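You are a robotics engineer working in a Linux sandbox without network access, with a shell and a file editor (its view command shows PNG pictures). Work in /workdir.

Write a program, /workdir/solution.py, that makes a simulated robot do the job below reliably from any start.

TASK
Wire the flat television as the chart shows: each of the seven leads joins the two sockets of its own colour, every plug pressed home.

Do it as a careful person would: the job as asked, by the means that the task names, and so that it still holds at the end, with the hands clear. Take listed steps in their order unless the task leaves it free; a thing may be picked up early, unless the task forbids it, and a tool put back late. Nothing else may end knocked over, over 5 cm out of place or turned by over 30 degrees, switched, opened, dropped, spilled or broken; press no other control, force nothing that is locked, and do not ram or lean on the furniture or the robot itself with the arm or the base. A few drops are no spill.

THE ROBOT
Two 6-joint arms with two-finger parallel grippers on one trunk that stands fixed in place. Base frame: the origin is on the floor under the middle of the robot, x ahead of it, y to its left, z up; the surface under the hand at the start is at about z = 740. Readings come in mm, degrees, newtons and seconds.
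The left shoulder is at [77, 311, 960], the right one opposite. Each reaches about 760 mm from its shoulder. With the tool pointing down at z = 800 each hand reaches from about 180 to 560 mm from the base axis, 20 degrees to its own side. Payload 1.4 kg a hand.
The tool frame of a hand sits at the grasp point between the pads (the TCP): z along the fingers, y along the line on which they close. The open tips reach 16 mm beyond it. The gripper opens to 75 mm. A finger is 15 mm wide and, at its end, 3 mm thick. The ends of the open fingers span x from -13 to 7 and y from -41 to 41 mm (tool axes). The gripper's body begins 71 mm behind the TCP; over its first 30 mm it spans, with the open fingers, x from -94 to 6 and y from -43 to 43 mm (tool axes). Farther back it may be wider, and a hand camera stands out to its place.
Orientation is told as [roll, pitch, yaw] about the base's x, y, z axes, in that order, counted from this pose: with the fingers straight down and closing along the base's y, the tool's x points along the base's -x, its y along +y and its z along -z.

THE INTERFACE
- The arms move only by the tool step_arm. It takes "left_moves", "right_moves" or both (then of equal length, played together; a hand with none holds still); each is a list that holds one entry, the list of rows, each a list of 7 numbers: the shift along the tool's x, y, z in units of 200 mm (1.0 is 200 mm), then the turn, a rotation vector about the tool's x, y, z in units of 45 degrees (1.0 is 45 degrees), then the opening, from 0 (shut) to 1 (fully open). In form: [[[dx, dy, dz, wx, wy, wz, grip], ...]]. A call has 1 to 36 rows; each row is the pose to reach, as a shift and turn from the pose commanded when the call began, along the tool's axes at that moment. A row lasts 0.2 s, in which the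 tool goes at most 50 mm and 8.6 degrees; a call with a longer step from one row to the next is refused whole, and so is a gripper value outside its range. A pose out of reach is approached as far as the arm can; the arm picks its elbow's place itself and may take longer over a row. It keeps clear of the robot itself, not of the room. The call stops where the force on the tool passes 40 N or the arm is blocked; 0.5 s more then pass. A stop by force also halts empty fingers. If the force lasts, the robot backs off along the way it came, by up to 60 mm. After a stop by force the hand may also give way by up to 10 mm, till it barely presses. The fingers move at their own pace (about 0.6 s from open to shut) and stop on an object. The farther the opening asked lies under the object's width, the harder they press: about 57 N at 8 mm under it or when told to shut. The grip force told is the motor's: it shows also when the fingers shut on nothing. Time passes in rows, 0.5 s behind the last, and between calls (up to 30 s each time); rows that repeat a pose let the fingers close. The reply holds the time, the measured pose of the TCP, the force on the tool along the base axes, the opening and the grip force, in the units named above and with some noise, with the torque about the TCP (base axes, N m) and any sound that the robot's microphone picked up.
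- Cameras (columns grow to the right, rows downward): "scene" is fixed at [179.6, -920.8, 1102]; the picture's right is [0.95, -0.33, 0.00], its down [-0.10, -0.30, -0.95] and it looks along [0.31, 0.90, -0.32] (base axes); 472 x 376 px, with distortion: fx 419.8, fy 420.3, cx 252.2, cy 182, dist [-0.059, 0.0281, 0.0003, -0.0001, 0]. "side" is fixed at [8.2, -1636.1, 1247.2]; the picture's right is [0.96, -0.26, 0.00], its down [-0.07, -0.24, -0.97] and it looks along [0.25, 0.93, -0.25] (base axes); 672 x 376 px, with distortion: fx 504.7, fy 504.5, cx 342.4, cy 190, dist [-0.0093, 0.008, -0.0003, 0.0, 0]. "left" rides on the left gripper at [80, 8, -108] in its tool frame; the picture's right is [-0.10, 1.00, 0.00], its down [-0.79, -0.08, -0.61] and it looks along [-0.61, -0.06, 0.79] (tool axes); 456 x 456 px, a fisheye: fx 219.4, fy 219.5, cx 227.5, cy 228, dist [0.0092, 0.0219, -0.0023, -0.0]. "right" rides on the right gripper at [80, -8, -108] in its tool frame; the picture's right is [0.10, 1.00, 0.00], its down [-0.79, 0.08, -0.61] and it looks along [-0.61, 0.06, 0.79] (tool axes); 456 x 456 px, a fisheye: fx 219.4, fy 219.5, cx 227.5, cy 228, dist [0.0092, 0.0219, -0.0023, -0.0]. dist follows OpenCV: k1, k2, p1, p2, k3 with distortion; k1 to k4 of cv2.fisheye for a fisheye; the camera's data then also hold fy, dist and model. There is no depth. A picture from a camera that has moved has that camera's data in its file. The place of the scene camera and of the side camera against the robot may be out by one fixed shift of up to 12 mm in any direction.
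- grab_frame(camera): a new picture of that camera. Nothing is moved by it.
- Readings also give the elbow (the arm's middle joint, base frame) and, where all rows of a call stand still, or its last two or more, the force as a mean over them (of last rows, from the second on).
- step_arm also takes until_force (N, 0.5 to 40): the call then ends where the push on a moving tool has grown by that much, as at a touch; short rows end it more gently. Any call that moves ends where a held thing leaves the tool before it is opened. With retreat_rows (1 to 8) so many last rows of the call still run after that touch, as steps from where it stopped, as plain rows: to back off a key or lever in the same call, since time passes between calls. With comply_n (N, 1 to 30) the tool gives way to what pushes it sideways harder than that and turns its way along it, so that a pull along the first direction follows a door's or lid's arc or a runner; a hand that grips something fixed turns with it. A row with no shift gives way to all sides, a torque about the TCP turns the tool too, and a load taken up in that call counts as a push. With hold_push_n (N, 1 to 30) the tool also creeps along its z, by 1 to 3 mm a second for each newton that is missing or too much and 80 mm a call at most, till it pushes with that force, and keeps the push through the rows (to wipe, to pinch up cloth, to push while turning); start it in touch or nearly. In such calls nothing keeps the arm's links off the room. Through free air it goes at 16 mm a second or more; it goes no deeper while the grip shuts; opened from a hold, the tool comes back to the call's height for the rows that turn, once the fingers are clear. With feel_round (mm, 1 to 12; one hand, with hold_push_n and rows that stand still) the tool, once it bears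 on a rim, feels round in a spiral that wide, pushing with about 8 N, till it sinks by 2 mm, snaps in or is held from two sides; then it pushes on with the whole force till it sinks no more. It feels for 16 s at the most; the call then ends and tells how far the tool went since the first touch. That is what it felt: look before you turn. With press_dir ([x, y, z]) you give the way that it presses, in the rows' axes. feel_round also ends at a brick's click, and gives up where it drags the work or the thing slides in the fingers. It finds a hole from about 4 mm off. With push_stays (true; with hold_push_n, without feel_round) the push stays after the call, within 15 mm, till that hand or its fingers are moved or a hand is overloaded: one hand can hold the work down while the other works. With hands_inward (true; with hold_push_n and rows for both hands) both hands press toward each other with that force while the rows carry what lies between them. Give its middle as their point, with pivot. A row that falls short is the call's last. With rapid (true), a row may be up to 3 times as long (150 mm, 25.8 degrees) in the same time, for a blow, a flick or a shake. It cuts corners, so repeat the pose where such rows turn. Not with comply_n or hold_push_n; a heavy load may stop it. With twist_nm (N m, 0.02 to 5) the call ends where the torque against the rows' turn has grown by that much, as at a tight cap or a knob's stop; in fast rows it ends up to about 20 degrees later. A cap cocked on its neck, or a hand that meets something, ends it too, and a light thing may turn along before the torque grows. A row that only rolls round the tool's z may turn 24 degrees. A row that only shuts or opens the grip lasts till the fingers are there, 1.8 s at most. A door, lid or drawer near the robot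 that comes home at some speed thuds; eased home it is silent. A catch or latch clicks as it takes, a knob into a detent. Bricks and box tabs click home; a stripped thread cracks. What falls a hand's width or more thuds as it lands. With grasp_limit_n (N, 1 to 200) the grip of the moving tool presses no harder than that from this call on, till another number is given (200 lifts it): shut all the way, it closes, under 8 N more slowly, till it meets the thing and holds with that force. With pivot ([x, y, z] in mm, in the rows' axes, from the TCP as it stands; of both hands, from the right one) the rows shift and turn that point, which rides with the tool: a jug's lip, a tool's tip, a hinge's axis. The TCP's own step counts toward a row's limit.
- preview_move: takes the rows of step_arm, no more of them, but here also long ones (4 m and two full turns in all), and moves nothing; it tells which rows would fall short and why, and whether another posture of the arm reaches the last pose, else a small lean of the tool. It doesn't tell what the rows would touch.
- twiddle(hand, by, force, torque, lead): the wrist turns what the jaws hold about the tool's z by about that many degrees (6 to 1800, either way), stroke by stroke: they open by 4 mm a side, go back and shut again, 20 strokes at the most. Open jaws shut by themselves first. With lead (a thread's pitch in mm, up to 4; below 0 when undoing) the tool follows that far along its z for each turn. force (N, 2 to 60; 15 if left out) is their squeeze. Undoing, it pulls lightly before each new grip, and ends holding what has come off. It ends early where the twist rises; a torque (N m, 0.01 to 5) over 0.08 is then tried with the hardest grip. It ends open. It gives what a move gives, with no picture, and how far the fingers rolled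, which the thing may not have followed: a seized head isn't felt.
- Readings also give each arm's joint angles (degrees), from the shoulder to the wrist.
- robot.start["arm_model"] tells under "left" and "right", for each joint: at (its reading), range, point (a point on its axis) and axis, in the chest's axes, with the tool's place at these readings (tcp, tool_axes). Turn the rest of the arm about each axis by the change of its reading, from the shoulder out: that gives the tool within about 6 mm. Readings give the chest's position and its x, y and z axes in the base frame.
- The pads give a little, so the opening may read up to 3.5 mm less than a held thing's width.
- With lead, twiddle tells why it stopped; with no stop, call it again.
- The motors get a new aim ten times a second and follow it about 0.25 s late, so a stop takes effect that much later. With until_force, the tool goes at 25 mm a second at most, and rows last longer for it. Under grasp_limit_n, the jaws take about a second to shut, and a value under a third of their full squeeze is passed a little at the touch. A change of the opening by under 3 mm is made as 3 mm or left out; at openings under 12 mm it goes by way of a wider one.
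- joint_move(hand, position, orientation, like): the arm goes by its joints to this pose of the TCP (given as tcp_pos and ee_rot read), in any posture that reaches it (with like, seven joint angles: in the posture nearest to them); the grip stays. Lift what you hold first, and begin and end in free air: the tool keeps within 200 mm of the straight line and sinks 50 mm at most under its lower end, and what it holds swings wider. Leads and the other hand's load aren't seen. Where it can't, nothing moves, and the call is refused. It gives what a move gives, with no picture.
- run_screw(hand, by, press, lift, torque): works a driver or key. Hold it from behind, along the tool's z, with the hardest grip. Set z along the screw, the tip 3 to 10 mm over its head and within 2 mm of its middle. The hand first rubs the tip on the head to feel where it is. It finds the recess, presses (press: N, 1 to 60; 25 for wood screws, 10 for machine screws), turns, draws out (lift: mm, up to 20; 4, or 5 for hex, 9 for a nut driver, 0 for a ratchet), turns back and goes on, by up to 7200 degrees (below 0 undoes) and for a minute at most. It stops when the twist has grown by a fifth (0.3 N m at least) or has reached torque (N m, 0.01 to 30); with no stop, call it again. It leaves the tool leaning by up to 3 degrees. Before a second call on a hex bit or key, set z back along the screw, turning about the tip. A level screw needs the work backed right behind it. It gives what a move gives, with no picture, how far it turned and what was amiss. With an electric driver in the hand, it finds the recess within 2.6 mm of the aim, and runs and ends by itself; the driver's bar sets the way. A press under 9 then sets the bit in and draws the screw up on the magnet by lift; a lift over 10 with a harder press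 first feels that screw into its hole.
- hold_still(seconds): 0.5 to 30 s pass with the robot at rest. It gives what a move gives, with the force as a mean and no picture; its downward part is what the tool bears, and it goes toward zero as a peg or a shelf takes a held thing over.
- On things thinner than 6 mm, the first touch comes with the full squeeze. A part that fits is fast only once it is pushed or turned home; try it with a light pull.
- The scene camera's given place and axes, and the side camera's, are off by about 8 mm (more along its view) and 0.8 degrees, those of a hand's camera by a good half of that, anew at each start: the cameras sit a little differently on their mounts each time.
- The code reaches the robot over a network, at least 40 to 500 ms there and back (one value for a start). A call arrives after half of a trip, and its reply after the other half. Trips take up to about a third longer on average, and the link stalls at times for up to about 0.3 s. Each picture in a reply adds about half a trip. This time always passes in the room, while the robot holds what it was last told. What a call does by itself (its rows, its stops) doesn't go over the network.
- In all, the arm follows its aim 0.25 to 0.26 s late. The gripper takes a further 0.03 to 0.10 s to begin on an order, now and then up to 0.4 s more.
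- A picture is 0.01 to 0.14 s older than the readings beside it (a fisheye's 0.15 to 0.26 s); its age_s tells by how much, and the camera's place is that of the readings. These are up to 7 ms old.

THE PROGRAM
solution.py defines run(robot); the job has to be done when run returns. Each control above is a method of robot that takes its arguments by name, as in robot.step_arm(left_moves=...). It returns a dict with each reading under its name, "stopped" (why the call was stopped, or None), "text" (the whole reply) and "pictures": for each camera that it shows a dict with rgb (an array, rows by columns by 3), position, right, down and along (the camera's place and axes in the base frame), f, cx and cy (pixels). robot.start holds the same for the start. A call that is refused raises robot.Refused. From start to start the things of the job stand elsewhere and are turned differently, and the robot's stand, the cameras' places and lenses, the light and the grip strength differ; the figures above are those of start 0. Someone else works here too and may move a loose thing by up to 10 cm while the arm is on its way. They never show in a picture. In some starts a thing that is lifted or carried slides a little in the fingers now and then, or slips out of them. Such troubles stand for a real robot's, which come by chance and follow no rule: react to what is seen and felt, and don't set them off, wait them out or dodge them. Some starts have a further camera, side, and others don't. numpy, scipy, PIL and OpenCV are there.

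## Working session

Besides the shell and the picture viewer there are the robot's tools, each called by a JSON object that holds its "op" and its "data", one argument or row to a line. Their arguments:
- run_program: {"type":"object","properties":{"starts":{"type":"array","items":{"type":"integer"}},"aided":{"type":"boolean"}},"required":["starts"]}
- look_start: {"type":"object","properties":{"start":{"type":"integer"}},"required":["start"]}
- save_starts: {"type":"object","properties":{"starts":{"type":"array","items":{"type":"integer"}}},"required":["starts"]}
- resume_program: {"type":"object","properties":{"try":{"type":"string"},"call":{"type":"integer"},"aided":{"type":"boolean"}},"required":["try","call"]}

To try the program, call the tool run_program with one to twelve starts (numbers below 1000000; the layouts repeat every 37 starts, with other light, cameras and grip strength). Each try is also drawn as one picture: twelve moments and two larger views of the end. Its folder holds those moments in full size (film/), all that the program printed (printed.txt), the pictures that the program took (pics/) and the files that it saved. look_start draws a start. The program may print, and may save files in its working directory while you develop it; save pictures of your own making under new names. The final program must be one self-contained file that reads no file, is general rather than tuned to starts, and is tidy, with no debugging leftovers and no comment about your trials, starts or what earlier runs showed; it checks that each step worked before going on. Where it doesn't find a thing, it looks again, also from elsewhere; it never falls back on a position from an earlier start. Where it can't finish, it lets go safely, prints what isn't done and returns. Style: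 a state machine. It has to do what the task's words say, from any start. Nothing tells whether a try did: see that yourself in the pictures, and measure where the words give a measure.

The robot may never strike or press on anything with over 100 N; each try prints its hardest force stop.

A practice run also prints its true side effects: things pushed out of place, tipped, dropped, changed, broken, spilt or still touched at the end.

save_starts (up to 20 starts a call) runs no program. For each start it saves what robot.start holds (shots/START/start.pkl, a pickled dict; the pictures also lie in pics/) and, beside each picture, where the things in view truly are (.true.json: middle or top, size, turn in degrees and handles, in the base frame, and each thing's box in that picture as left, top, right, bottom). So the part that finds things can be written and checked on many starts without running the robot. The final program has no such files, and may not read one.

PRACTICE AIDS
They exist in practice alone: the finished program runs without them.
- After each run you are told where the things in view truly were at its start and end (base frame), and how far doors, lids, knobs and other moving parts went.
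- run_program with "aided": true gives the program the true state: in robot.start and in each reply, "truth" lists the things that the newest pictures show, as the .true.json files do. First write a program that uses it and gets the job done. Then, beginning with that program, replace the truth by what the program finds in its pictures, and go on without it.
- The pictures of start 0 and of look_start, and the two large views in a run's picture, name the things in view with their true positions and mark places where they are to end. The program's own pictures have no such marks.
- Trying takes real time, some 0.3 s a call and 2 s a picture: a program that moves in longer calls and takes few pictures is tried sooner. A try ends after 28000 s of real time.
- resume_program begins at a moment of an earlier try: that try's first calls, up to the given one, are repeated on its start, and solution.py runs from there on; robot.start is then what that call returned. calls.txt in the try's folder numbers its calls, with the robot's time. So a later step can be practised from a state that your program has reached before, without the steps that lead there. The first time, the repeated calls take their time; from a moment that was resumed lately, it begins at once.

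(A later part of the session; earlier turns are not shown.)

```bash
cd /workdir && sed -n 330,700p src/f_job.py
```

```text
        self.holds.pop(hand, None)
        if self.arms.opening[hand] != opening:
            self.arms.grip(hand, opening)
        tool = self.arms.tool(hand)
        self.arms.glide(hand, tool @ shift(0, 0, -20), tool @ shift(0, 0, -45), step=15)

    def lower(self, hand, tool=None):
        """Let one hand's end of the lead down till it hangs from the other hand, which goes to this pose."""
        if tool is None:
            tool = self.plan_offer(OTHER[hand], Hold.usual(False, EASY_TILT))[1]
        self.travel({OTHER[hand]: tool, hand: self.plan_lowering(hand, tool)})
        self.let_go(hand, TAKE_GAP)
        self.setbacks[self.colour] += 0.5

    def take_hanging(self):
        """A hand takes the plug that hangs from the other hand, which turns it till it can be gripped."""
        arms, hand, wanted, seen = self.arms, self.hand, self.wanted, None
        wide = (18, 18, 18, 14, 14, 60), (30, 30, 30, 25, 25, 60), (32, 32, 30, 50, 50, 60)
        close = (8, 8, 6, 8, 8, 25), (16, 16, 14, 18, 18, 60)

        def see(plane, plug, back):
            return self.spot(arms.look(hand), plug, (6, 6, 5, 3, 3, 12 + back / 2), (12, 12, 9, 9, 9, 30), plane=plane)

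        for limit in np.arange(0.8, 1.7, 0.1):
            cost, tool, plug, grip = self.plan_offer(OTHER[hand], wanted, seen)
            if cost > 5:
                break
            if hand in self.holds:
                self.lower(hand, tool)
            arms.opening[hand] = TAKE_GAP
            self.travel({OTHER[hand]: tool, hand: self.plan_glance(hand, tool, plug, grip, aside=False)})
            arms.call("hold_still", seconds=1.5)
            view = arms.look(hand)
            seen = self.spot(view, plug, *wide)
            if seen is None:
                self.travel({hand: self.plan_glance(hand, tool, plug, grip)})
                view = arms.look(hand)
                seen = self.spot(view, plug, *wide)
            if seen is None:
                raise Setback("the hanging plug is not to be seen")
            cost, grip = self.plan_grip(hand, wanted, seen)
            if cost > limit + 0.2:
                continue
            stations = [grip @ shift(0, 0, -45)]
            if abs(axis_plane(view, seen) @ grip[:3, 1]) > 0.75:
                stations.insert(0, self.plan_glance(hand, tool, seen, grip))
            for station in stations:
                plane = axis_plane(view, seen)
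                self.travel({hand: station})
                view = arms.look(hand)
                better = self.spot(view, seen, *close, plane=plane)
                seen = seen if better is None else better
            cost, grip = self.plan_grip(hand, wanted, seen)
            if cost < limit and norm(untwist(inv(arms.tool(hand)) @ grip)[3:]) < 35:
                self.take(hand, seen, grip, partial(see, plane), hanging=True)
                if not self.measure_grasp(hand, arms.look(hand), 1.0):
                    self.let_go(hand, TAKE_GAP)
                return self.check_take()
        raise Setback("the hands cannot meet at the hanging plug")

    def take_over(self):
        """A hand takes the plug out of the other hand's fingers."""
        arms, hand, giver = self.arms, self.hand, OTHER[self.hand]
        if hand in self.holds:
            self.lower(hand)
        cost, tool, grip = self.plan_pass(giver, self.wanted)
        if cost > 5:
            raise Setback("the hands cannot meet at the held plug")
        arms.opening[hand] = PASS_GAP
        self.travel({giver: tool, hand: grip @ shift(0, 0, -55)})
        self.check_grasp(giver)
        held = arms.tool(giver) @ self.holds[giver].plug
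        grips = held @ turn(Z, [0, 180]) @ inv(self.wanted.plug)
        grip = grips[np.abs(grips - grip).sum((1, 2)).argmin()]

        def see(plug, back):
            """Hands on the same two faces see the plug; crosswise, a finger hides it, and they look at each other."""
            slack = 3 + back / 20
            if self.wanted.wide == self.holds[giver].wide:
                return self.spot(arms.look(hand), plug, (slack + 1,) * 3 + (2, 2, 3))
            views = arms.look(hand), arms.look(giver)
            held = views[1].tool @ self.holds[giver].plug
            skew, fit = find_hands(views, place(plug - held), slack)
            return shift(skew) @ held if fit > 0.9 else None

        plug = see(held, 55)
        self.take(hand, held if plug is None else plug, grip, see)
        self.let_go(giver, PICK_GAP)
        self.check_grasp(hand)
        return self.check_take()

    def check_take(self):
        if self.hand not in self.holds or not self.holds[self.hand].suits(self.wanted):
            raise Setback("the plug sits badly in the fingers")
        return self.decide

    # ---- seating a plug

    def track(self, hand):
        """Take a picture close to the television, and find the television in it anew."""
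        view = self.arms.look(hand)
        tv, found = view.fit(TV_SHARP.outline, self.seen_tv, self.seen_tv, [10, 10, 10, 3, 3, 3], (6, 4, 3, 2, 2, 1.5))
        if found < 0.5:
            tv, found = max((tv, found), track_tv(view, self.room.tv, 5, 1.2), key=lambda fit: fit[1])
        if found < 0.42:
            moved, score = find_tv(view, self.room.tv, 80)
            x, y, *_, yaw = untwist(inv(self.room.tv) @ moved)
            if score > 0.6 and np.hypot(x, y) + 3 * abs(yaw) > 12:
                self.room.tv = self.room.tv @ shift(x, y, 0) @ turn(Z, yaw)
                raise Setback("the television has been moved")
        if found < 0.35:
            raise Setback("the sockets cannot be made out")
        self.seen_tv = tv
        return view

    def sight(self):
        """Look at the held plug and its socket; returns the tip's place at the mouth, and the line of sight to it."""
        berth, hand = self.berth, self.berth.hand
        view = self.track(hand)
        if not (self.measure_grasp(hand, view, 0.05) and self.holds[hand].suits(berth.hold, 3)):
            raise Setback("the plug has shifted in the fingers")
        tip = put(view.tool @ self.holds[hand].plug, [PLUG_TIP * Z])[0]
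        self.seen_tv = shift(self.depth[hand] * unit(tip - view.eye)) @ self.seen_tv
        tip, eye = put(inv(berth.mouth(self.seen_tv)), [tip, view.eye])
        return tip, unit(tip - eye)

    def tool_for(self, tip, lean=0, *turns):
        """The tool's pose for a pose of the plug; one held too flat keeps a lean, so the camera clears the board."""
        hold = self.holds[self.berth.hand]
        lean = max(lean, min(hold.tilt - FLAT_TILT - 4, 6))
        return self.berth.plug(self.seen_tv, np.array(tip, float), lean, *turns) @ inv(hold.plug)

    def bear(self, *stages):
        """Press the tip through stages, each (place at the mouth, leans, force, rows); returns whether it snapped."""
        mouth = self.berth.mouth(self.seen_tv)
        pushes = [(self.tool_for(tip, *leans), put(mouth, [tip])[0], mouth[:3, :3] @ force, rows)
                  for tip, leans, force, rows in stages]
        self.arms.push(self.berth.hand, *pushes)
        return self.arms.snapped

    def land(self, aim, leans):
        """Set the leaning plug's tip down on a point of the socket's mouth; returns whether it got there."""
        hand, tool = self.berth.hand, self.tool_for(aim, *leans)
        away = self.arms.run_up(hand, tool, shift(0, 0, 10) @ tool)
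        for count, height in enumerate((9, 7, 7, 7, 7)):
            self.arms.close_in(hand, self.tool_for(aim + height * Z, *leans), away)
            miss = norm((self.sight()[0] - aim - height * Z) / [3, 2.2, 3])
            if miss < 1 or count > 0 and miss > 8 - 1.3 * count:
                break
        if miss < 2.5:
            self.arms.close_in(hand, self.tool_for(aim, *leans), away)
        return miss < 2.5

    def feel(self, aim, leans):
        """Touch the mouth, which tells how far from the camera the tip truly is; returns whether it has landed well."""
        hand = self.berth.hand
        self.bear((aim, leans, (1, np.sign(leans[1]), -6), 2))
        tip, way = self.sight()
        error = np.clip((tip[2] - TOUCH_HEIGHT) / way[2], -7, 7)
        self.depth[hand] = np.clip(self.depth[hand] + 0.8 * error, -9, 9)
        if abs(error) < 2.5:
            return True
        self.arms.glide(hand, self.tool_for(aim + 16 * Z, *leans), step=10)
        self.sight()
        return self.land(aim, leans)

    def enter(self, aim, leans):
        """Slide the tongue's low corner into a corner of the slot and stand the plug up; returns whether it is in.

        A tongue that the slot has not caught slides on, so that the hand ends far aside, or stays up on the rim.
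        """
        across, along = self.berth.cornering(np.sign(leans[1]))
        halfway, upright = aim * (Y if self.berth.hold.wide else X), np.multiply(along, (0.6, 0.5, 1.3))
        if self.bear((aim, leans, (1, np.sign(leans[1]), -6), 2), (halfway, leans, across, 5),
                     (-1.5 * Z, leans, along, 5), (-1.5 * Z, leans, along, 1), (-3 * Z, (), upright, 7)):
            return True
        hand, mouth = self.berth.hand, self.berth.mouth(self.seen_tv)
        tip = put(inv(mouth) @ self.arms.tool(hand) @ self.holds[hand].plug, [PLUG_TIP * Z])[0]
        caught = norm(tip[:2] / [10, 7]) < 1 and tip[2] < 0
        self.seen_tv = shift(mouth[:3, :2] @ tip[:2] * 0.7 * caught) @ self.seen_tv
        return caught

    def press(self):
        """Push the entered plug ever harder, rocking it, till it snaps, then fully home; returns whether it did."""
        home, thrust = (SEAT_HEIGHT - PLUG_TIP) * Z, self.berth.thrust(self.seen_tv)[1]
        for force, rocking in PUSHES:
            if self.arms.snapped or self.bear(*((home, leans, force * thrust, 4) for leans in rocking)):
                break
        last = [(home, (), min(force + 5, 30) * thrust, 3)] * 2 if self.arms.snapped else []
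        return self.bear(*last, (home, (), 4 * thrust, 3), (home, (), thrust, 1))

    def seat(self):
        """Bring the held plug to its socket and press it home."""
        arms, berth, misses = self.arms, self.berth, 0
        hand, helper, sides = berth.hand, OTHER[berth.hand], berth.sides(self.room)
        self.seen_tv, arms.snapped = self.room.tv, False
        self.travel({hand: self.tool_for(HOVER * Z, LEAN, sides[0]),
                     helper: self.plan_escort(berth, sides) if helper in self.holds else PARK[helper]})
        arms.glide(hand, self.tool_for(35 * Z, LEAN, sides[0]))
        self.sight()
        for count, (back, aside, lean) in enumerate(WIDE_LANDINGS if berth.hold.wide else NARROW_LANDINGS):
            side = sides[-(count % 3 == 2)]
            go = np.array([-back, -aside * np.sign(side), 0.5]), (lean, side)
            landed = self.land(*go)
            if landed and (count % 3 != 1 or self.feel(*go)) and self.enter(*go) and self.press():
                return self.release
            tool = arms.tool(hand)
            arms.glide(hand, tool, shift(0, 0, 12) @ tool, shift(0, 0, 24) @ tool, step=10)
            if not landed:
                misses, sides = misses + 1, sides[::-1]
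                self.slacken(sides, misses)
        raise Setback("the plug does not go in")

    def slacken(self, sides, misses):
        """Something holds the hand back: see whether the cable has wound round a finger, and let it hang slacker."""
        hand, helper = self.berth.hand, OTHER[self.berth.hand]
        self.arms.sag[hand] = SAG.copy()
        for holder, hold in self.holds.items():
            if hold.tilt > 0 and is_wound(self.arms.look(holder), self.colour):
                self.holds[holder] = hold.unfit_to("hang")
        if misses > 1:
            raise Setback("the hand is held back")
        if helper in self.holds:
            self.travel({helper: self.plan_escort(self.berth, sides, slack=50)})

    def release(self):
        """Let go of the plug that has snapped home."""
        self.room.seated.add(self.berth.key)
        self.let_go(self.berth.hand, 26)
        self.rise(self.berth.hand)
        return self.decide

    def rise(self, hand):
        """Lift a hand out from among the cables; where one holds it back, go down again and try from a little aside."""
        arms = self.arms
        low = shift(0, 0, 15) @ arms.tool(hand)
        for aside in (0 * Z, *45 * level(heading(low[:3, 2]) + np.array([0, 90, -90, 180]))):
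            foot = shift(aside) @ low
            top = shift(0, 0, 60) @ foot
            arms.glide(hand, foot, top)
            lag = norm(put(arms.tool(hand), [0 * Z, CAMERA]) - put(top, [0 * Z, CAMERA])).max()
            if lag < 28 or inverse(hand, top)[1] < 0:
                break
            arms.glide(hand, foot, low)

    # ---- setbacks and the end

    def unplug(self):
        """Pull the lead's seated plug out again, as the way to get hold of its loose end."""
        arms, berth = self.arms, self.berth
        hand, self.seen_tv = berth.hand, self.room.tv
        arms.opening[hand] = 32
        tool = berth.seated(self.seen_tv) @ inv(berth.hold.plug)
        self.travel({hand: tool @ shift(0, 0, -55), OTHER[hand]: PARK[OTHER[hand]]})
        away = arms.run_up(hand, tool, tool @ shift(0, 0, -16))
        for back in (28, 10, 0):
            self.track(hand)
            tool = berth.seated(self.seen_tv) @ inv(berth.hold.plug) @ shift(-1, 0, 2)
            arms.close_in(hand, tool @ shift(0, 0, -back), away)
        arms.grip(hand, 0)
        tool = arms.tool(hand)
        for force in (18, 23, 28, 33, 38, 38) if berth.hold.fills(arms.gap(hand)) else ():
            arms.push(hand, (tool, place(tool @ berth.hold.plug), force * Z, 5))
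            if self.plugs_out():
                self.room.seated.discard(berth.key)
                self.holds[hand] = berth.hold
                arms.glide(hand, shift(0, 0, 110) @ tool)
                self.measure_grasp(hand, arms.look(hand), 3.0)
                return self.decide
        arms.glide(hand, tool)
        self.let_go(hand, 32)
        raise Setback("the plug does not come out")

    def lay_down(self):
        """Let go of the lead; unless one end is seated, put it on the table, on the side of the hand that holds it."""
        hand = max(self.holds, key=self.arms.gap)
        if OTHER[hand] in self.holds:
            self.lower(OTHER[hand])
        if self.anchors():
            self.let_go(hand, 26)
            return self.decide
        x, y, _ = place(self.room.tv)
        end, way = np.array([max(x - 50, 300), y + 285 * SIDE[hand], TABLE_Z]), level(35 * SIDE[hand])
        outs = np.array([220, 220, 140, 65, 0])
        outs = outs if self.holds[hand].tilt > 0 else 220 - outs
        course = [shift(end + out * way + up * Z) @ attitude(heading(way), 0.18 * out)
                  for out, up in zip(outs, (270, 210, 140, 70, 25))]
        self.travel({hand: course[0], OTHER[hand]: PARK[OTHER[hand]]})
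        self.arms.glide(hand, *course[1:])
        self.let_go(hand, 26)
        self.lies[self.colour] = end + 80 * way
        self.fallen.add(self.colour)
        self.disturbed.discard(self.colour)
        return self.decide

    def recover(self):
        """Take stock of what is still held and step back; the longer a step fails, the further back it starts again."""
        arms, failed = self.arms, self.failed
        if not self.order:
            return self.survey if self.in_a_row < 4 else self.finish
        together = len(self.holds) == 2 and norm(place(arms.tool("left") - arms.tool("right"))) < 50
        if failed == self.take_over and together:
            self.let_go(min(HANDS, key=lambda hand: (arms.gap(hand) > CABLE_GAP, hand != self.hand)), PASS_GAP)
        for hand in HANDS:
            tool = arms.tool(hand)
            if hand in self.holds and arms.gap(hand) < EMPTY_GAP:
                del self.holds[hand]
                self.lies[self.colour] = self.room.ground(place(tool))
                self.fallen.add(self.colour)
            if failed == self.seat and arms.snapped and hand == self.berth.hand:
                return self.release
            if hand not in self.holds and arms.opening[hand] < 20:
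                arms.grip(hand, 26)
            if self.room.clearance(place(tool)) < 45:
                self.rise(hand)
            elif hand == self.hand and hand not in self.holds and failed in (self.take_hanging, self.take_over):
                arms.glide(hand, tool @ shift(0, 0, -45))
        self.learn(failed)
        stuck = self.in_a_row >= (6 if self.anchors() else 4) or self.setbacks[self.colour] >= MOST_SETBACKS
        if any(stuck or arms.gap(hand) < CABLE_GAP for hand in self.holds):
            return self.lay_down
        return self.decide

    def learn(self, failed):
        """Note what a failed step tells about the berth, the lead and the holds, so that another way is taken.

        A lead that is hard to pick off the table may wait for the others; one on the television would be buried.
        """
        if failed == self.fetch and self.room.off_tv(self.lies.get(self.colour, 0 * Z)) > 0:
            self.misses[self.colour] += 1
        if failed in (self.take_hanging, self.take_over, self.seat, self.unplug):
            self.grudges[self.berth.name] += 0.25
        if failed == self.take_hanging:
            self.kinked.add(self.colour)
        again = self.in_a_row >= 2
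        for hand, hold in self.holds.items():
            if failed == self.seat and (again or "hang" in hold.unfit):
                self.holds[hand] = hold.unfit_to("seat" if hand == self.berth.hand else "hang")
            if failed == self.take_over and again and hand != self.hand and not self.anchors():
                self.holds[hand] = hold.unfit_to("pass")

    def inspect(self):
        """Look over the seated plugs; those are out that look so, and at least as many as were heard to come out."""
        room, ratings = self.room, {key: [0.8] for key in self.room.seated}
        for hand, (x, y, yaw, pitch) in product(HANDS, INSPECTION_VIEWS):
            self.arms.opening[hand], self.seen_tv = FULL_OPEN, room.tv
            with suppress(Setback):
                self.look_at(hand, put(room.tv, [(x, y * SIDE[hand], 0)])[0], 240, yaw * SIDE[hand], pitch)
                view = self.track(hand)
                for (colour, index), seen in ratings.items():
                    rating = rate_plugged(view, colour, self.seen_tv @ shift(*SOCKETS[colour][index], 0))
                    seen += [] if rating is None else [rating]
        ranked = sorted((np.mean(seen), key) for key, seen in ratings.items())
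        room.seated = {key for rating, key in ranked[self.plugs_out():] if rating > 0.1}
        self.setbacks.update(3 * [colour for colour, _ in ratings.keys() - room.seated])
        self.arms.plugs_home = len(room.seated)
        return self.decide if self.waiting() else self.finish

    def give_up(self):
        """Even putting the lead down keeps failing: open the hands where they are, and stand clear."""
        for hand in HANDS:
            with suppress(Setback, self.arms.robot.Refused):
                self.let_go(hand, 26)
        with suppress(Setback, self.arms.robot.Refused):
            self.finish()
        return None

    def finish(self):
        self.travel(PARK)
        return None
```

```bash
cd /workdir && cat dev/hook.py; echo ======; cat dev/x7.py; echo =====; grep -l -i resum dev/*.py; ls runs/045_start60 runs/046_start60; cat runs/045_start60/printed.txt | head -30; head -5 runs/045_start60/calls.txt; grep -n "" runs/045_start60/calls.txt | sed -n 40,150p | cut -c1-140
```

```text
# ---- development hooks
import pickle, time, traceback
np.set_printoptions(precision=1, suppress=True, linewidth=200)
LOGF = open('log.txt', 'w'); LOOKS = []; J = [None]; NCALL = [0]; CAP = [99999]; WALL = Counter()
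def log(*a):
    t = J[0].arms.reading['time_s'] if J[0] else 0
    print(f'{t:6.1f} #{NCALL[0]}', *a, file=LOGF, flush=True)
class Proxy:
    def __init__(s, r): s.r = r; s.start = r.start; s.Refused = r.Refused; s.truth = r.start.get('truth')
    def __getattr__(s, n):
        def f(**k):
            if NCALL[0] >= CAP[0]: raise RuntimeError('cap')
            t0 = time.time(); rep = getattr(s.r, n)(**k); NCALL[0] += 1; WALL[n] += time.time() - t0; WALL['n' + n] += 1
            if rep.get('truth'): s.truth = rep['truth']
            odd = [l for l in rep['text'].split('\n') if l and not l.startswith(('time_s', 'left_', 'right_', 'chest', 'stops so far', 'left joints allow', 'right joints allow', 'head pan'))]
            if odd and n != 'grab_frame': log('   TEXT', n, odd)
            return rep
        return f
_look = Arms.look
def look(s, h):
    v = _look(s, h); p = dict(s.picture); p['rgb'] = None
    v.rec = dict(n=NCALL[0], h=h, pic=p, tool=v.tool, mount=s.mount[h], gap=v.gap, bal=s.balance[h], fits=[], truth=s.robot.truth, state=STATE[0], colour=J[0].colour, tv=J[0].room.tv)
    LOOKS.append(v.rec); return v
Arms.look = look
_fp = find_plug
def find_plug(view, colour, prior, spread):
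    pose, f = _fp(view, colour, prior, spread); view.rec['fits'].append(('plug', colour, prior, np.array(spread), pose, f))
    T = [np.array(t['centre']) for t in view.rec['truth'] or [] if t['name'] == colour + ' plug']
    c = put(pose, [(0, 0, 3.5)])[0]
    log('   plug', view.rec['h'][0], f'{f:.2f}', 'in tool', place(inv(view.tool) @ pose), round(Hold(inv(view.tool) @ pose).tilt), round(roll_between(turn(Y, Hold(inv(view.tool) @ pose).tilt), inv(view.tool) @ pose)), 'd', untwist(inv(prior) @ pose), 'err', min((c - t for t in T), key=norm) if T else '')
    return pose, f
_fl = find_lead
def find_lead(view, colour, *a, **k):
    p, sc = _fl(view, colour, *a, **k); view.rec['fits'].append(('lead', colour, p, sc))
    if sc > .3: log('   lead', colour, round(sc, 2), p[0], p[-1])
    return p, sc
_flp = find_loose_plug
def find_loose_plug(view, colour, *a, **k):
    global find_plug
    keep, find_plug = find_plug, _fp
    try: p, sc = _flp(view, colour, *a, **k)
    finally: find_plug = keep
    view.rec['fits'].append(('lead', colour, p, sc))
    if sc > .2: log('   loose', colour, round(sc, 2), p[0], p[-1])
    return p, sc
_ft = find_tv
def find_tv(view, *a):
    p, f = _ft(view, *a); view.rec['fits'].append(('tv', p, f)); log('   tv', round(f, 2), untwist(p)); return p, f
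_op = optimise
def optimise(cost, centre, *a):
    t = time.process_time(); x, c = _op(cost, centre, *a)
    if c > .3: log('   opt', len(x), round(c, 2), x if len(x) < 7 else '', round(time.process_time() - t, 1))
    return x, c
STATE = ['']
def wrap(cls, name, after=None, state=False):
    f = getattr(cls, name)
    def g(s, *a, **k):
        if state: STATE[0] = name; log(name.upper(), s.colour, s.hand, round(s.wanted.tilt) if s.wanted and name[:4] == 'take' else '', s.berth.name if s.berth and name != 'recover' else '', {h: (round(v.tilt), round(v.front), 'wn'[not v.wide]) for h, v in s.holds.items()})
        try: r = f(s, *a, **k)
        except Setback as e:
            if state: log('SETBACK', e)
            raise
        except (ArithmeticError, LookupError, ValueError) as e:
            if state: log('ERROR', traceback.format_exc()); _print('ERROR', name, repr(e)[:100])
            raise
        if after: after(s, r, *a)
        return r
    g.__name__ = name; setattr(cls, name, g)
for n in ('survey', 'fetch', 'take_hanging', 'take_over', 'seat', 'release', 'unplug', 'lay_down', 'recover', 'finish', 'inspect'):
    if hasattr(Job, n): wrap(Job, n, state=True)
def true_plug(j, near):
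    T = [t for t in j.arms.robot.truth or [] if t['name'] == j.colour + ' plug']
    return min(T, key=lambda t: norm(np.array(t['centre']) - near)) if T else None
def _sight(s, r):
    b = s.berth
    LOOKS[-1]['fits'].append(('tv', s.seen_tv, 1)); LOOKS[-1]['berth'] = (b.hand, b.colour, b.index, b.yaw, b.hold.tilt)
    pl = s.arms.tool(b.hand) @ s.holds[b.hand].plug
    p = inv(b.mouth(s.seen_tv)) @ pl @ inv(inv(b.mouth(s.seen_tv)) @ frame(b.seated(s.seen_tv)[:3, :3]))
    t = true_plug(s, place(pl))
    log('  tip', r[0], 'h %.1f' % (r[0][2] - r[0][0] * r[1][2] / r[1][0]), 'rot', untwist(p)[3:], *(('true', b.mouth(s.seen_tv)[:3, :3].T @ (t['centre'] + 13.5 * pl[:3, 2] - place(b.mouth(s.seen_tv))), t['yaw'], t['tilt']) if t else ()))
wrap(Job, 'sight', _sight)
wrap(Job, 'press', lambda s, r: log(' PRESS', r))
wrap(Job, 'enter', lambda s, r, aim, leans: log(' ENTER', aim, leans, put(inv(s.berth.mouth(s.seen_tv)) @ s.arms.tool(s.berth.hand) @ s.holds[s.berth.hand].plug, [PLUG_TIP * Z])[0], bool(r)))
wrap(Arms, 'grip', lambda s, r, h, o: log('  grip', h, o, 'gap', s.gap(h), 'z', place(s.tool(h))))
wrap(Arms, 'push', lambda s, r, h, *st: log('  push', st[-1][2], 'F', np.array(s.reading[h + '_force'])))
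wrap(Job, 'plan_offer', lambda s, r, *a: log('  offer %.2f' % r[0], place(r[1]).round(), np.round(attitude_angles(r[1]))))
wrap(Job, 'plan_grip', lambda s, r, *a: log('  gripcost %.2f' % r[0]))
wrap(Job, 'plan_pass', lambda s, r, *a: log('  pass %.2f' % r[0], place(r[1]).round(), np.round(attitude_angles(r[1])), np.round(attitude_angles(r[2]))))
wrap(Job, 'plan_pick', lambda s, r, h, *a: r[0] < 9 and log('  pick', h, '%.2f' % r[0], place(r[1]).round(), round(r[2].tilt), r[2].wide))
wrap(Job, 'plan_lowering', lambda s, r, h, *a: log('  lower', h, place(r).round(), np.round(attitude_angles(r))))
wrap(Job, 'feel', lambda s, r, *a: log(' FEEL', s.depth))
wrap(Job, 'rise', lambda s, r, h: log('  rise lag', norm(put(s.arms.tool(h), [0 * Z, CAMERA]) - put(forward(h, s.arms.aim[h] - s.arms.sag[h]), [0 * Z, CAMERA]))))
_play = Arms.play
def play(s, rows, *a):
    try: _play(s, rows, *a)
    finally:
        if 'other arm' in s.reading['text']:
            P = {h: Posture(h, np.array(rows[h]) if h in rows else s.aim[h][None], 20) for h in HANDS}
            log('   ARMS dist', P['left'].distance(P['right'].balls, RADII).round())
Arms.play = play
import sys as _sys
COV = set()
def _line(code, n):
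    if code.co_filename == devrun.__code__.co_filename: COV.add(n)
    return _sys.monitoring.DISABLE
def devrun(robot, main):
    try:
        _sys.monitoring.use_tool_id(1, 'cov'); _sys.monitoring.register_callback(1, _sys.monitoring.events.LINE, _line); _sys.monitoring.set_events(1, _sys.monitoring.events.LINE)
    except Exception as e: log('nocov', e)
    t = time.process_time(); J[0] = Job(Proxy(robot))
    try: main(J[0])
    except Exception as e: print(repr(e)[:150]); log(traceback.format_exc())
    pickle.dump(LOOKS, open('L.pkl', 'wb')); open('cov.txt', 'w').write(' '.join(map(str, sorted(COV))))
    print('seated', len(J[0].room.seated), 'cpu', round(time.process_time() - t)); log('WALL', {k: round(v) for k, v in WALL.items()})
_print = print
def print(*a, **k):
    if k or not str(a[0]).split(',')[0] in (*SOCKETS, 'start'): _print(*a, **k)
LAYOUTS = {0: [('blu', 357, 267), ('blu', 600, 248), ('bro', 500, -335), ('bro', 706, -254), ('ora', 306, 286), ('ora', 524, 391), ('red', 470, -473), ('red', 712, -388), ('yel', 410, 295), ('yel', 666, 287)], 1: [('blu', 308, 380), ('blu', 533, 285), ('bro', 353, -213), ('bro', 565, -275), ('ora', 354, 487), ('ora', 595, 489), ('red', 315, -370), ('red', 570, -340), ('yel', 194, 406), ('yel', 450, 393)], 2: [('blu', 271, 285), ('blu', 514, 280), ('bro', 195, -192), ('bro', 387, -302), ('ora', 304, 448), ('ora', 534, 521), ('red', 299, -326), ('red', 546, -392), ('yel', 200, 376), ('yel', 455, 357)], 3: [('blu', 180, 354), ('blu', 423, 362), ('bro', 206, -185), ('bro', 423, -224), ('ora', 198, 542), ('ora', 440, 535), ('red', 380, -278), ('red', 636, -276), ('yel', 210, 389), ('yel', 466, 374)], 4: [('blu', 384, 263), ('blu', 627, 252), ('bro', 384, -377), ('bro', 604, -354), ('ora', 297, 327), ('ora', 518, 424), ('red', 472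, -375), ('red', 728, -390), ('yel', 380, 311), ('yel', 637, 297)], 5: [('blu', 202, 419), ('blu', 440, 364), ('bro', 307, -204), ('bro', 524, -246), ('ora', 201, 559), ('ora', 439, 517), ('red', 192, -275), ('red', 446, -244), ('yel', 306, 376), ('yel', 560, 370)], 6: [('blu', 231, 300), ('blu', 474, 318), ('bro', 389, -269), ('bro', 572, -145), ('ora', 201, 378), ('ora', 425, 468), ('red', 300, -302), ('red', 536, -399), ('yel', 298, 335), ('yel', 551, 376)], 7: [('blu', 256, 404), ('blu', 497, 367), ('bro', 309, -254), ('bro', 528, -283), ('ora', 401, 548), ('ora', 641, 518), ('red', 241, -363), ('red', 496, -333), ('yel', 227, 456), ('yel', 480, 414)], 8: [('blu', 275, 352), ('blu', 518, 356), ('bro', 281, -154), ('bro', 469, -271), ('ora', 391, 533), ('ora', 629, 491), ('red', 339, -317), ('red', 589, -264), ('yel', 342, 315), ('yel', 583, 402)], 9: [('blu', 332, 345), ('blu', 573, 311), ('bro', 526, -340), ('bro', 712, -221), ('ora', 329, 491), ('ora', 570, 465), ('red', 372, -355), ('red', 627, -383), ('yel', 337, 389), ('yel', 592, 359)], 10: [('blu', 414, 292), ('blu', 657, 276), ('bro', 296, -233), ('bro', 509, -287), ('ora', 480, 440), ('ora', 719, 406), ('red', 377, -330), ('red', 629, -283), ('yel', 281, 304), ('yel', 535, 335)], 11: [('blu', 393, 267), ('blu', 636, 271), ('bro', 461, -334), ('bro', 674, -274), ('ora', 448, 325), ('ora', 688, 292), ('red', 429, -430), ('red', 663, -326), ('yel', 293, 312), ('yel', 536, 234)], 12: [('blu', 435, 329), ('blu', 653, 427), ('bro', 429, -265), ('bro', 650, -257), ('ora', 281, 400), ('ora', 521, 427), ('red', 340, -361), ('red', 596, -367), ('yel', 409, 400), ('yel', 653, 322)], 13: [('blu', 302, 396), ('blu', 544, 368), ('bro', 296, -231), ('bro', 514, -193), ('ora', 398, 607), ('ora', 609, 489), ('red', 444, -226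), ('red', 671, -343), ('yel', 422, 421), ('yel', 678, 420)], 14: [('blu', 285, 349), ('blu', 528, 340), ('bro', 266, -243), ('bro', 486, -221), ('ora', 405, 438), ('ora', 645, 438), ('red', 405, -327), ('red', 657, -370), ('yel', 396, 358), ('yel', 541, 525)], 15: [('blu', 458, 318), ('blu', 697, 270), ('bro', 383, -230), ('bro', 581, -322), ('ora', 405, 431), ('ora', 644, 464), ('red', 405, -310), ('red', 659, -339), ('yel', 524, 370), ('yel', 766, 285)], 16: [('blu', 190, 387), ('blu', 433, 401), ('bro', 243, -229), ('bro', 462, -203), ('ora', 219, 618), ('ora', 443, 526), ('red', 382, -272), ('red', 637, -289), ('yel', 367, 428), ('yel', 604, 527)], 17: [('blu', 404, 246), ('blu', 647, 239), ('bro', 306, -314), ('bro', 520, -370), ('ora', 305, 344), ('ora', 544, 315), ('red', 396, -350), ('red', 644, -411), ('yel', 424, 295), ('yel', 658, 193)], 18: [('blu', 368, 380), ('blu', 611, 364), ('bro', 281, -149), ('bro', 493, -158), ('ora', 193, 547), ('ora', 434, 533), ('red', 327, -268), ('red', 572, -340), ('yel', 204, 389), ('yel', 447, 472)], 19: [('blu', 339, 286), ('blu', 581, 314), ('bro', 448, -288), ('bro', 668, -269), ('ora', 324, 432), ('ora', 559, 488), ('red', 320, -308), ('red', 576, -287), ('yel', 338, 341), ('yel', 576, 436)]}
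def layout(robot):
    mine = {(t['name'][:3], int(t['centre'][0]), int(t['centre'][1])) for t in robot.start.get('truth') or []}
    return max(LAYOUTS, key=lambda k: len(mine & set(LAYOUTS[k])))
_fh = find_hands
def find_hands(views, skew, slack):
    s, f = _fh(views, skew, slack); log('   hands %.2f' % f, 'skew', skew, '->', s, 'giver in tool', put(inv(views[0].tool), [place(views[1].tool) + s])[0])
    views[0].rec['hands'] = (s, f); return s, f
_rp = rate_plugged
def rate_plugged(view, colour, socket):
    r = _rp(view, colour, socket)
    if r is not None: view.rec.setdefault('rated', []).append((colour, int(np.argmin([norm(place(socket) - place(J[0].room.socket(colour, i))) for i in (0, 1)])), r))
    return r
def _insp(s, r):
    R = {}
    for l in LOOKS[-16:]:
        for c, i, v in l.get('rated', []) if l['state'] == 'inspect' else []: R.setdefault(c[:3] + str(i), []).append(v)
    log(' RATED', len(s.room.seated), ' '.join(f'{k}:{np.mean(v):.2f}/{len(v)}' for k, v in sorted(R.items(), key=lambda kv: np.mean(kv[1]))))
wrap(Job, 'inspect', _insp)
======
# chaos tests: by layout
CH = np.random.default_rng(5); MODE = [None]; COUNT = Counter()
_play2 = Arms.play
def play2(s, rows, *a):
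    _play2(s, rows, *a)
    j = J[0]
    if not j.order or STATE[0] in ('recover', 'release', 'finish', 'lay_down'): return
    if MODE[0] == 'stop' and CH.random() < 0.022:
        log('CHAOS stop'); raise Setback('chaos')
    if MODE[0] == 'drop' and j.holds and CH.random() < 0.02 and COUNT['drop'] < 7:
        h = list(j.holds)[CH.integers(len(j.holds))]
        if s.opening[h] == 0 and place(s.tool(h))[0] > 260 and not (STATE[0] == 'seat' and s.snapped):
            COUNT['drop'] += 1; log('CHAOS drop', h)
            s.opening[h] = 30; _play2(s, {h: [s.aim[h]] * 6}); s.opening[h] = 0; _play2(s, {h: [s.aim[h]] * 6})
            if s.gap(h) < 5: raise Setback('a move was stopped (chaos: left the tool)')
Arms.play = play2
def run(robot):
    CAP[0] = 1800
    mine = {(t['name'][:3], int(t['centre'][0]), int(t['centre'][1])) for t in robot.start.get('truth') or []}
    k = layout(robot)
    if len(mine & set(LAYOUTS[k])) >= 4: MODE[0] = ('stop', 'drop')[k % 2]; globals()['CH'] = np.random.default_rng(k)
    log('MODE', MODE[0], k)
    devrun(robot, lambda j: j.run())
=====
runs/045_start60:
calls.txt
film
film.png
pics
printed.txt
solution.py

runs/046_start60:
L.pkl
calls.txt
cov.txt
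film
film.png
log.txt
pics
printed.txt
solution.py
orange, take_over: the plug sits badly in the fingers
orange, take_over: the plug sits badly in the fingers
brown, take_hanging: the fingers do not get round the plug
yellow, fetch: a move was stopped (stopped in row 10 (left hand): the arm was blocked; the commanded pose is now the measured one)
yellow, take_hanging: a move was stopped (stopped in row 8 (left hand): the arm was blocked; the commanded pose is now the measured one)
yellow, take_hanging: a move was stopped (stopped in row 8 (left hand): the arm was blocked; the commanded pose is now the measured one)
yellow, take_over: a move was stopped (stopped in row 10 (left hand): the arm was blocked; the commanded pose is now the measured one)
red, fetch: the fingers do not get round the plug
red, fetch: the lead is no longer there
red, fetch: the lead is no longer there
red, fetch: the lead is no longer there
red, fetch: the lead is no longer there
red, fetch: the lead is no longer there
yellow, fetch: the lead is no longer there
yellow, fetch: the lead is no longer there
yellow, fetch: the lead is no longer there
yellow, fetch: the lead is no longer there
yellow, take_hanging: the fingers do not get round the plug
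red, fetch: the lead was not found
red, fetch: the plug is not well between the fingers
red, fetch: the fingers do not get round the plug
red, fetch: the lead was not found
red, fetch: the lead lies out of reach
red, fetch: the plug is not well between the fingers
red, fetch: the lead was not found
red, fetch: the lead is no longer there
red, fetch: the lead lies out of reach
red, fetch: the lead lies out of reach
red, fetch: the lead was not found
red, fetch: the fingers do not get round the plug
1 1.0 s joint_move
2 2.0 s joint_move
3 3.8 s step_arm
4 3.9 s grab_frame
5 6.0 s step_arm
40:40 94.8 s step_arm
41:41 94.9 s grab_frame
42:42 98.1 s step_arm
43:43 98.2 s grab_frame
44:44 101.4 s step_arm
45:45 101.5 s grab_frame
46:46 104.9 s step_arm
47:47 105.0 s grab_frame
48:48 107.3 s step_arm
49:49 108.9 s step_arm
50:50 112.5 s step_arm
51:51 112.6 s grab_frame
52:52 120.5 s step_arm
53:53 120.5 s grab_frame
54:54 121.0 s grab_frame
55:55 121.1 s grab_frame
56:56 124.4 s step_arm
57:57 124.5 s grab_frame
58:58 124.6 s grab_frame
59:59 128.0 s step_arm
60:60 128.1 s grab_frame
61:61 128.2 s grab_frame
62:62 131.6 s step_arm
63:63 131.7 s grab_frame
64:64 131.8 s grab_frame
65:65 134.1 s step_arm
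66:66 136.1 s step_arm
67:67 137.7 s step_arm
68:68 137.8 s grab_frame
69:69 146.8 s step_arm
70:70 146.9 s grab_frame
71:71 147.2 s grab_frame
72:72 150.0 s step_arm
73:73 150.1 s grab_frame
74:74 153.0 s step_arm
75:75 153.1 s grab_frame
76:76 155.9 s step_arm
77:77 156.0 s grab_frame
78:78 158.3 s step_arm
79:79 160.7 s step_arm
80:80 162.3 s step_arm
81:81 162.4 s grab_frame
82:82 168.7 s step_arm
83:83 170.8 s hold_still
84:84 170.8 s grab_frame
85:85 176.0 s step_arm
86:86 176.1 s grab_frame
87:87 179.3 s step_arm
88:88 179.4 s grab_frame
89:89 182.3 s step_arm
90:90 182.4 s grab_frame
91:91 185.3 s step_arm
92:92 185.4 s grab_frame
93:93 187.6 s step_arm
94:94 187.7 s grab_frame
95:95 193.3 s step_arm
96:96 194.7 s step_arm
97:97 194.8 s grab_frame
98:98 197.9 s step_arm
99:99 198.0 s grab_frame
100:100 201.2 s step_arm
101:101 201.3 s grab_frame
102:102 204.4 s step_arm
103:103 204.5 s grab_frame
104:104 207.7 s step_arm
105:105 213.2 s step_arm
106:106 214.0 s joint_move
107:107 214.8 s joint_move
108:108 217.9 s step_arm
109:109 218.7 s joint_move
110:110 219.5 s joint_move
111:111 224.2 s step_arm
112:112 225.0 s joint_move
113:113 225.8 s joint_move
114:114 228.5 s step_arm
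115:115 229.3 s joint_move
116:116 230.1 s joint_move
117:117 232.1 s step_arm
118:118 233.7 s step_arm
119:119 235.3 s step_arm
120:120 240.2 s step_arm
121:121 241.6 s step_arm
122:122 241.7 s grab_frame
123:123 244.6 s step_arm
124:124 244.7 s grab_frame
125:125 247.9 s step_arm
126:126 247.9 s grab_frame
127:127 251.1 s step_arm
128:128 256.1 s step_arm
129:129 258.4 s step_arm
130:130 259.2 s joint_move
131:131 260.0 s joint_move
132:132 264.2 s step_arm
133:133 266.2 s step_arm
134:134 267.8 s step_arm
135:135 269.4 s step_arm
136:136 274.8 s step_arm
137:137 274.9 s grab_frame
138:138 278.2 s step_arm
139:139 279.4 s step_arm
140:140 279.5 s grab_frame
141:141 282.6 s step_arm
142:142 282.7 s grab_frame
143:143 285.4 s step_arm
144:144 285.5 s grab_frame
145:145 288.4 s step_arm
146:146 288.4 s grab_frame
147:147 290.6 s step_arm
148:148 292.2 s step_arm
149:149 294.8 s step_arm
150:150 294.9 s grab_frame
```

```bash
cd /workdir && sed -n 1,140p src/d_move.py; cat runs/046_start60/log.txt | head -40 | cut -c1-260
```

```text
# ---------------------------------------------------------------- moving

FRICTION = np.array([0.4, 1.1, 0.8, 0.8, 0.8, 0.6])
PLAY = np.array([0.6, 0.8, 0.8, 1.5, 1.3, 2.0])
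SAG = np.array([0, -0.5, -0.3, 0.2, 0, 0])
FULL_OPEN = 75.0
PARK = {hand: shift(300, 430 * SIDE[hand], 1020) @ DOWN for hand in HANDS}


class Setback(Exception):
    """A step did not work out; the state machine looks again and decides anew."""


def read_pose(reading, hand):
    rot = Rotation.from_euler("xyz", reading[hand + "_ee_rot"], degrees=True).as_matrix()
    return frame(rot, reading[hand + "_tcp_pos"]) @ DOWN


def picture_pose(picture):
    u, _, v = np.linalg.svd(np.array([picture["right"], picture["down"], picture["along"]], float).T)
    return frame(u @ v, picture["position"])


def table_colour(view):
    """The colour that a neutral grey as bright as the table has in this picture."""
    pixels = view.rgb[view.free[..., 0] > 0]
    red, blue = (pixels[:, i] / (pixels[:, 1] + 1) for i in (0, 2))
    pixels = pixels[(red > 0.8) & (red < 1.15) & (blue > 0.78) & (blue < 1.12)]
    return np.median(pixels[pixels[:, 1] >= np.percentile(pixels[:, 1], 60)], 0) / TABLE_TINT


class Arms:
    """Both arms, commanded in joint angles, and their cameras."""

    def __init__(self, robot):
        self.robot, self.reading = robot, robot.start
        self.snapped, self.plugs_home, self.adrift = False, 0, set()
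        self.offset = {hand: np.zeros(6) for hand in HANDS}
        self.aim = {hand: self.joints(hand) for hand in HANDS}
        self.opening = {hand: FULL_OPEN for hand in HANDS}
        self.sag = {hand: SAG.copy() for hand in HANDS}
        self.mount = {hand: inv(read_pose(robot.start, hand)) @ picture_pose(robot.start["pictures"][hand])
                      for hand in HANDS}
        self.balance = {hand: np.ones(3) for hand in HANDS}

    def joints(self, hand):
        return inverse(hand, read_pose(self.reading, hand))[0] + self.offset[hand]

    def tool(self, hand):
        return forward(hand, self.joints(hand))

    def gap(self, hand):
        return self.reading[hand + "_finger_gap"]

    def correct(self, offsets):
        """From now on, count each arm's joint angles with these offsets to its readings."""
        for hand in HANDS:
            self.aim[hand] = self.aim[hand] + offsets[hand] - self.offset[hand]
        self.offset = offsets

    def call(self, control, **arguments):
        """Use one of the robot's controls, and listen: a plug snaps as it goes home, and pops as it comes out."""
        reply = getattr(self.robot, control)(**arguments)
        sounds = " ".join(line for line in reply["text"].split("\n") if "heard" in line)
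        self.snapped |= "snap" in sounds
        self.plugs_home += sounds.count("snap") - sounds.count("pop")
        return reply

    def look(self, hand):
        self.picture = self.call("grab_frame", camera=hand)["pictures"][hand]
        return View(self.picture, self.tool(hand), self.mount[hand], self.gap(hand), self.balance[hand])

    def calibrate(self, hand):
        """Find a camera's colour cast and its place on the hand; it has to look at the table."""
        self.balance[hand] = np.ones(3)
        self.balance[hand] = table_colour(self.look(hand))
        view = View(self.picture, self.tool(hand), self.mount[hand], self.gap(hand), self.balance[hand])
        mount, found = calibrate_mount(view, self.mount[hand])
        if found > 0.6:
            self.mount[hand] = mount
        return found > 0.6

    def jump(self, hand, pose):
        """Go to a pose, as the readings count it, by an absolute command, which later steps count from."""
        angles = Rotation.from_matrix((pose @ DOWN)[:3, :3]).as_euler("xyz", degrees=True)
        self.reading = self.call("joint_move", hand=hand, position=place(pose).tolist(), orientation=angles.tolist(),
                                 like=list(self.reading[hand + "_joint angles"]))
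        self.aim[hand] = inverse(hand, pose)[0] + self.offset[hand]

    def pin(self, hand, q):
        """Aim an arm anew at joint angles close to its own, since a move that was cut short leaves the aims unknown.

        The robot refuses that while the arms are close together; the arm then counts as adrift till it has worked.
        """
        self.aim[hand] = q
        self.adrift.add(hand)
        with suppress(self.robot.Refused):
            self.jump(hand, forward(hand, np.clip(q - self.offset[hand], JOINT_LOW + 2, JOINT_HIGH - 2)))
            if self.reading["stopped"]:
                self.aim[hand] = self.joints(hand)
            else:
                self.adrift.remove(hand)

    def pin_adrift(self):
        for hand in sorted(self.adrift):
            self.pin(hand, self.aim[hand])

    def play(self, rows, firm=False):
        """Send rows of joint aims, equally many for each hand named; a firm move may be cut short."""
        for first in range(0, len(next(iter(rows.values()))), 36):
            moves, last = {}, {}
            for hand, aims in rows.items():
                aims = np.clip(aims[first:first + 36] - self.offset[hand], JOINT_LOW + 1, JOINT_HIGH - 1)
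                steps = inv(forward(hand, self.aim[hand] - self.offset[hand])) @ forward(hand, aims)
                moves[hand + "_moves"] = [[[*map(float, untwist(step) / ([200] * 3 + [45] * 3)),
                                            self.opening[hand] / FULL_OPEN] for step in steps]]
                last[hand] = aims[-1] + self.offset[hand]
            self.reading = self.call("step_arm", **moves)
            self.aim.update(last)
            stopped = self.reading["stopped"] or "hand out of reach" in self.reading["text"] and "out of reach"
            if stopped:
                for hand in HANDS:
                    self.pin(hand, self.joints(hand) if hand in rows else self.aim[hand])
                if firm and "left the tool" not in stopped and "other arm" not in stopped:
                    return
                raise Setback(f"a move was stopped ({stopped})")

    def sweep(self, stations, step=36.0, hold=1, firm=False):
        """Pass through joint angles, in step for the hands named, in rows that the robot accepts."""
        rows = {hand: [self.aim[hand]] for hand in stations}
        for goals in zip(*stations.values()):
            goals, count = {hand: goal + self.sag[hand] for hand, goal in zip(stations, goals)}, 1
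            for hand, goal in goals.items():
                poses = forward(hand, np.linspace(rows[hand][-1], goal, 5))
                hops = np.array([untwist(hop) for hop in inv(poses[:-1]) @ poses[1:]])
                count = max(count, np.ceil(4 * max(norm(hops[:, :3]).max() / step, norm(hops[:, 3:]).max() / 7.6)))
            for hand, goal in goals.items():
                rows[hand] += list(np.linspace(rows[hand][-1], goal, int(count) + 1)[1:])
        self.play({hand: aims[1:] + aims[-1:] * hold for hand, aims in rows.items()}, firm)

   0.0 #0 SURVEY None None   {}
   3.8 #3   grip left 75.0 gap 75.1 z [ 295.7  428.9 1020. ]
   6.0 #5   grip right 75.0 gap 75.1 z [ 297.2 -432.  1020.4]
  11.3 #8    tv 0.69 [494.1  80.6 778.4   0.7   0.4 -13.1]
  16.0 #10    tv 0.79 [501.5  77.8 779.9  -0.3  -1.1 -12.9]
  20.5 #12    tv 0.76 [491.6  82.5 779.3  -0.1   0.4 -10.3]
  26.9 #14    tv 0.83 [497.2  77.2 780.8  -0.3  -0.5 -10.4]
  31.0 #16    tv 0.81 [496.1  80.8 780.6   0.   -0.2  -9.2]
  37.4 #18    tv 0.82 [496.9  91.3 787.2   1.9  -0.6 -10.7]
  41.5 #20    tv 0.89 [491.9  83.1 779.8   0.3  -0.1  -8.8]
  46.7 #22    tv 0.88 [493.7  75.4 778.8  -0.2   0.3 -10. ]
  52.3 #24    tv 0.88 [493.4  82.9 780.2   0.4  -0.6  -9. ]
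  56.5 #26    tv 0.9 [493.9  79.1 780.    0.4  -0.1  -9.9]
  62.9 #29    lead yellow 0.46 [485.4 353.9 744. ] [713.8 455.2 744. ]
  62.9 #29    lead green 0.46 [475.7 427.2 744. ] [694.8 390.5 744. ]
  62.9 #29    lead blue 0.71 [367.9 357.6 744. ] [603.8 375.9 744. ]
  62.9 #29    lead orange 0.79 [497.1 465.3 744. ] [724.4 532.7 744. ]
  62.9 #29    lead white 0.69 [ 479.4 -206.1  744. ] [ 715.2 -228.6  744. ]
  62.9 #29    lead red 0.76 [ 445.5 -312.7  744. ] [ 694.1 -346.7  744. ]
  62.9 #29    lead brown 0.85 [ 586.5 -190.7  744. ] [ 377.3 -244.5  744. ]
  70.9 #32    lead yellow 0.81 [490.4 350.8 744. ] [718.7 453.3 744. ]
  70.9 #32    lead green 0.73 [478.5 425.  744. ] [699.6 393.9 744. ]
  70.9 #32    lead blue 0.86 [370.4 356.  744. ] [606.7 373.4 744. ]
  70.9 #32    lead orange 0.93 [502.3 463.9 744. ] [730.  530.1 744. ]
  70.9 #32    lead white 0.76 [ 481.9 -206.6  744. ] [ 717.4 -232.5  744. ]
  70.9 #32    lead red 0.93 [ 445.8 -312.4  744. ] [ 694.2 -345.5  744. ]
  70.9 #32    lead brown 0.92 [ 374.4 -242.7  744. ] [ 584.5 -193.5  744. ]
  70.9 #32 ['blue', 'orange', 'red', 'brown', 'white', 'green', 'yellow'] {'left': array([ 0.5, -0.1,  0.1,  0.1,  0.7,  3.8]), 'right': array([-0.5,  0.3,  0.2,  1.2,  0.3, -1.2])}
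  70.9 #32   disturbed set() blue
  70.9 #32 FETCH blue None  ('left', ('blue', 1), 0, False) {}
  79.7 #34    lead blue 0.91 [370.5 358.2 744. ] [606.9 376.8 744. ]
  79.7 #34   pick left 0.80 [373. 359. 759.] 87 False
  79.7 #34   pick left 1.01 [606. 377. 760.] -70 False
  84.8 #37    lead blue 0.99 [371.  358.6 744. ] [461.4 367.9 744. ]
  84.8 #37    plug l 0.80 in tool [ 9.6 -0.4 63.6] 85 89 d [-0.6  5.   0.8  3.  -3.5 -1.9] err [-2.3 -2.2  4.8]
  84.8 #37   pick left 0.80 [374. 359. 760.] 87 False
  88.1 #39    plug l 0.85 in tool [ 6.9 -0.6 37.3] 85 -90 d [-0.6  2.7  1.9 -0.9  0.1  2. ] err [-2.9 -1.8  3.5]
  91.4 #41    plug l 0.81 in tool [ 6.2 -0.  18.5] 88 -89 d [-0.2  5.8  3.1 -3.  -0.1  1. ] err [-4.6 -2.   5.8]
  94.6 #43    plug l 0.73 in tool [ 3.7 -0.2  8.8] 89 -90 d [ 0.1  2.1  0.8 -0.6  1.1 -0.4] err [-3.3 -1.3  3.9]
  96.9 #44   grip left 0 gap 12.2 z [372.9 360.1 760.3]
```

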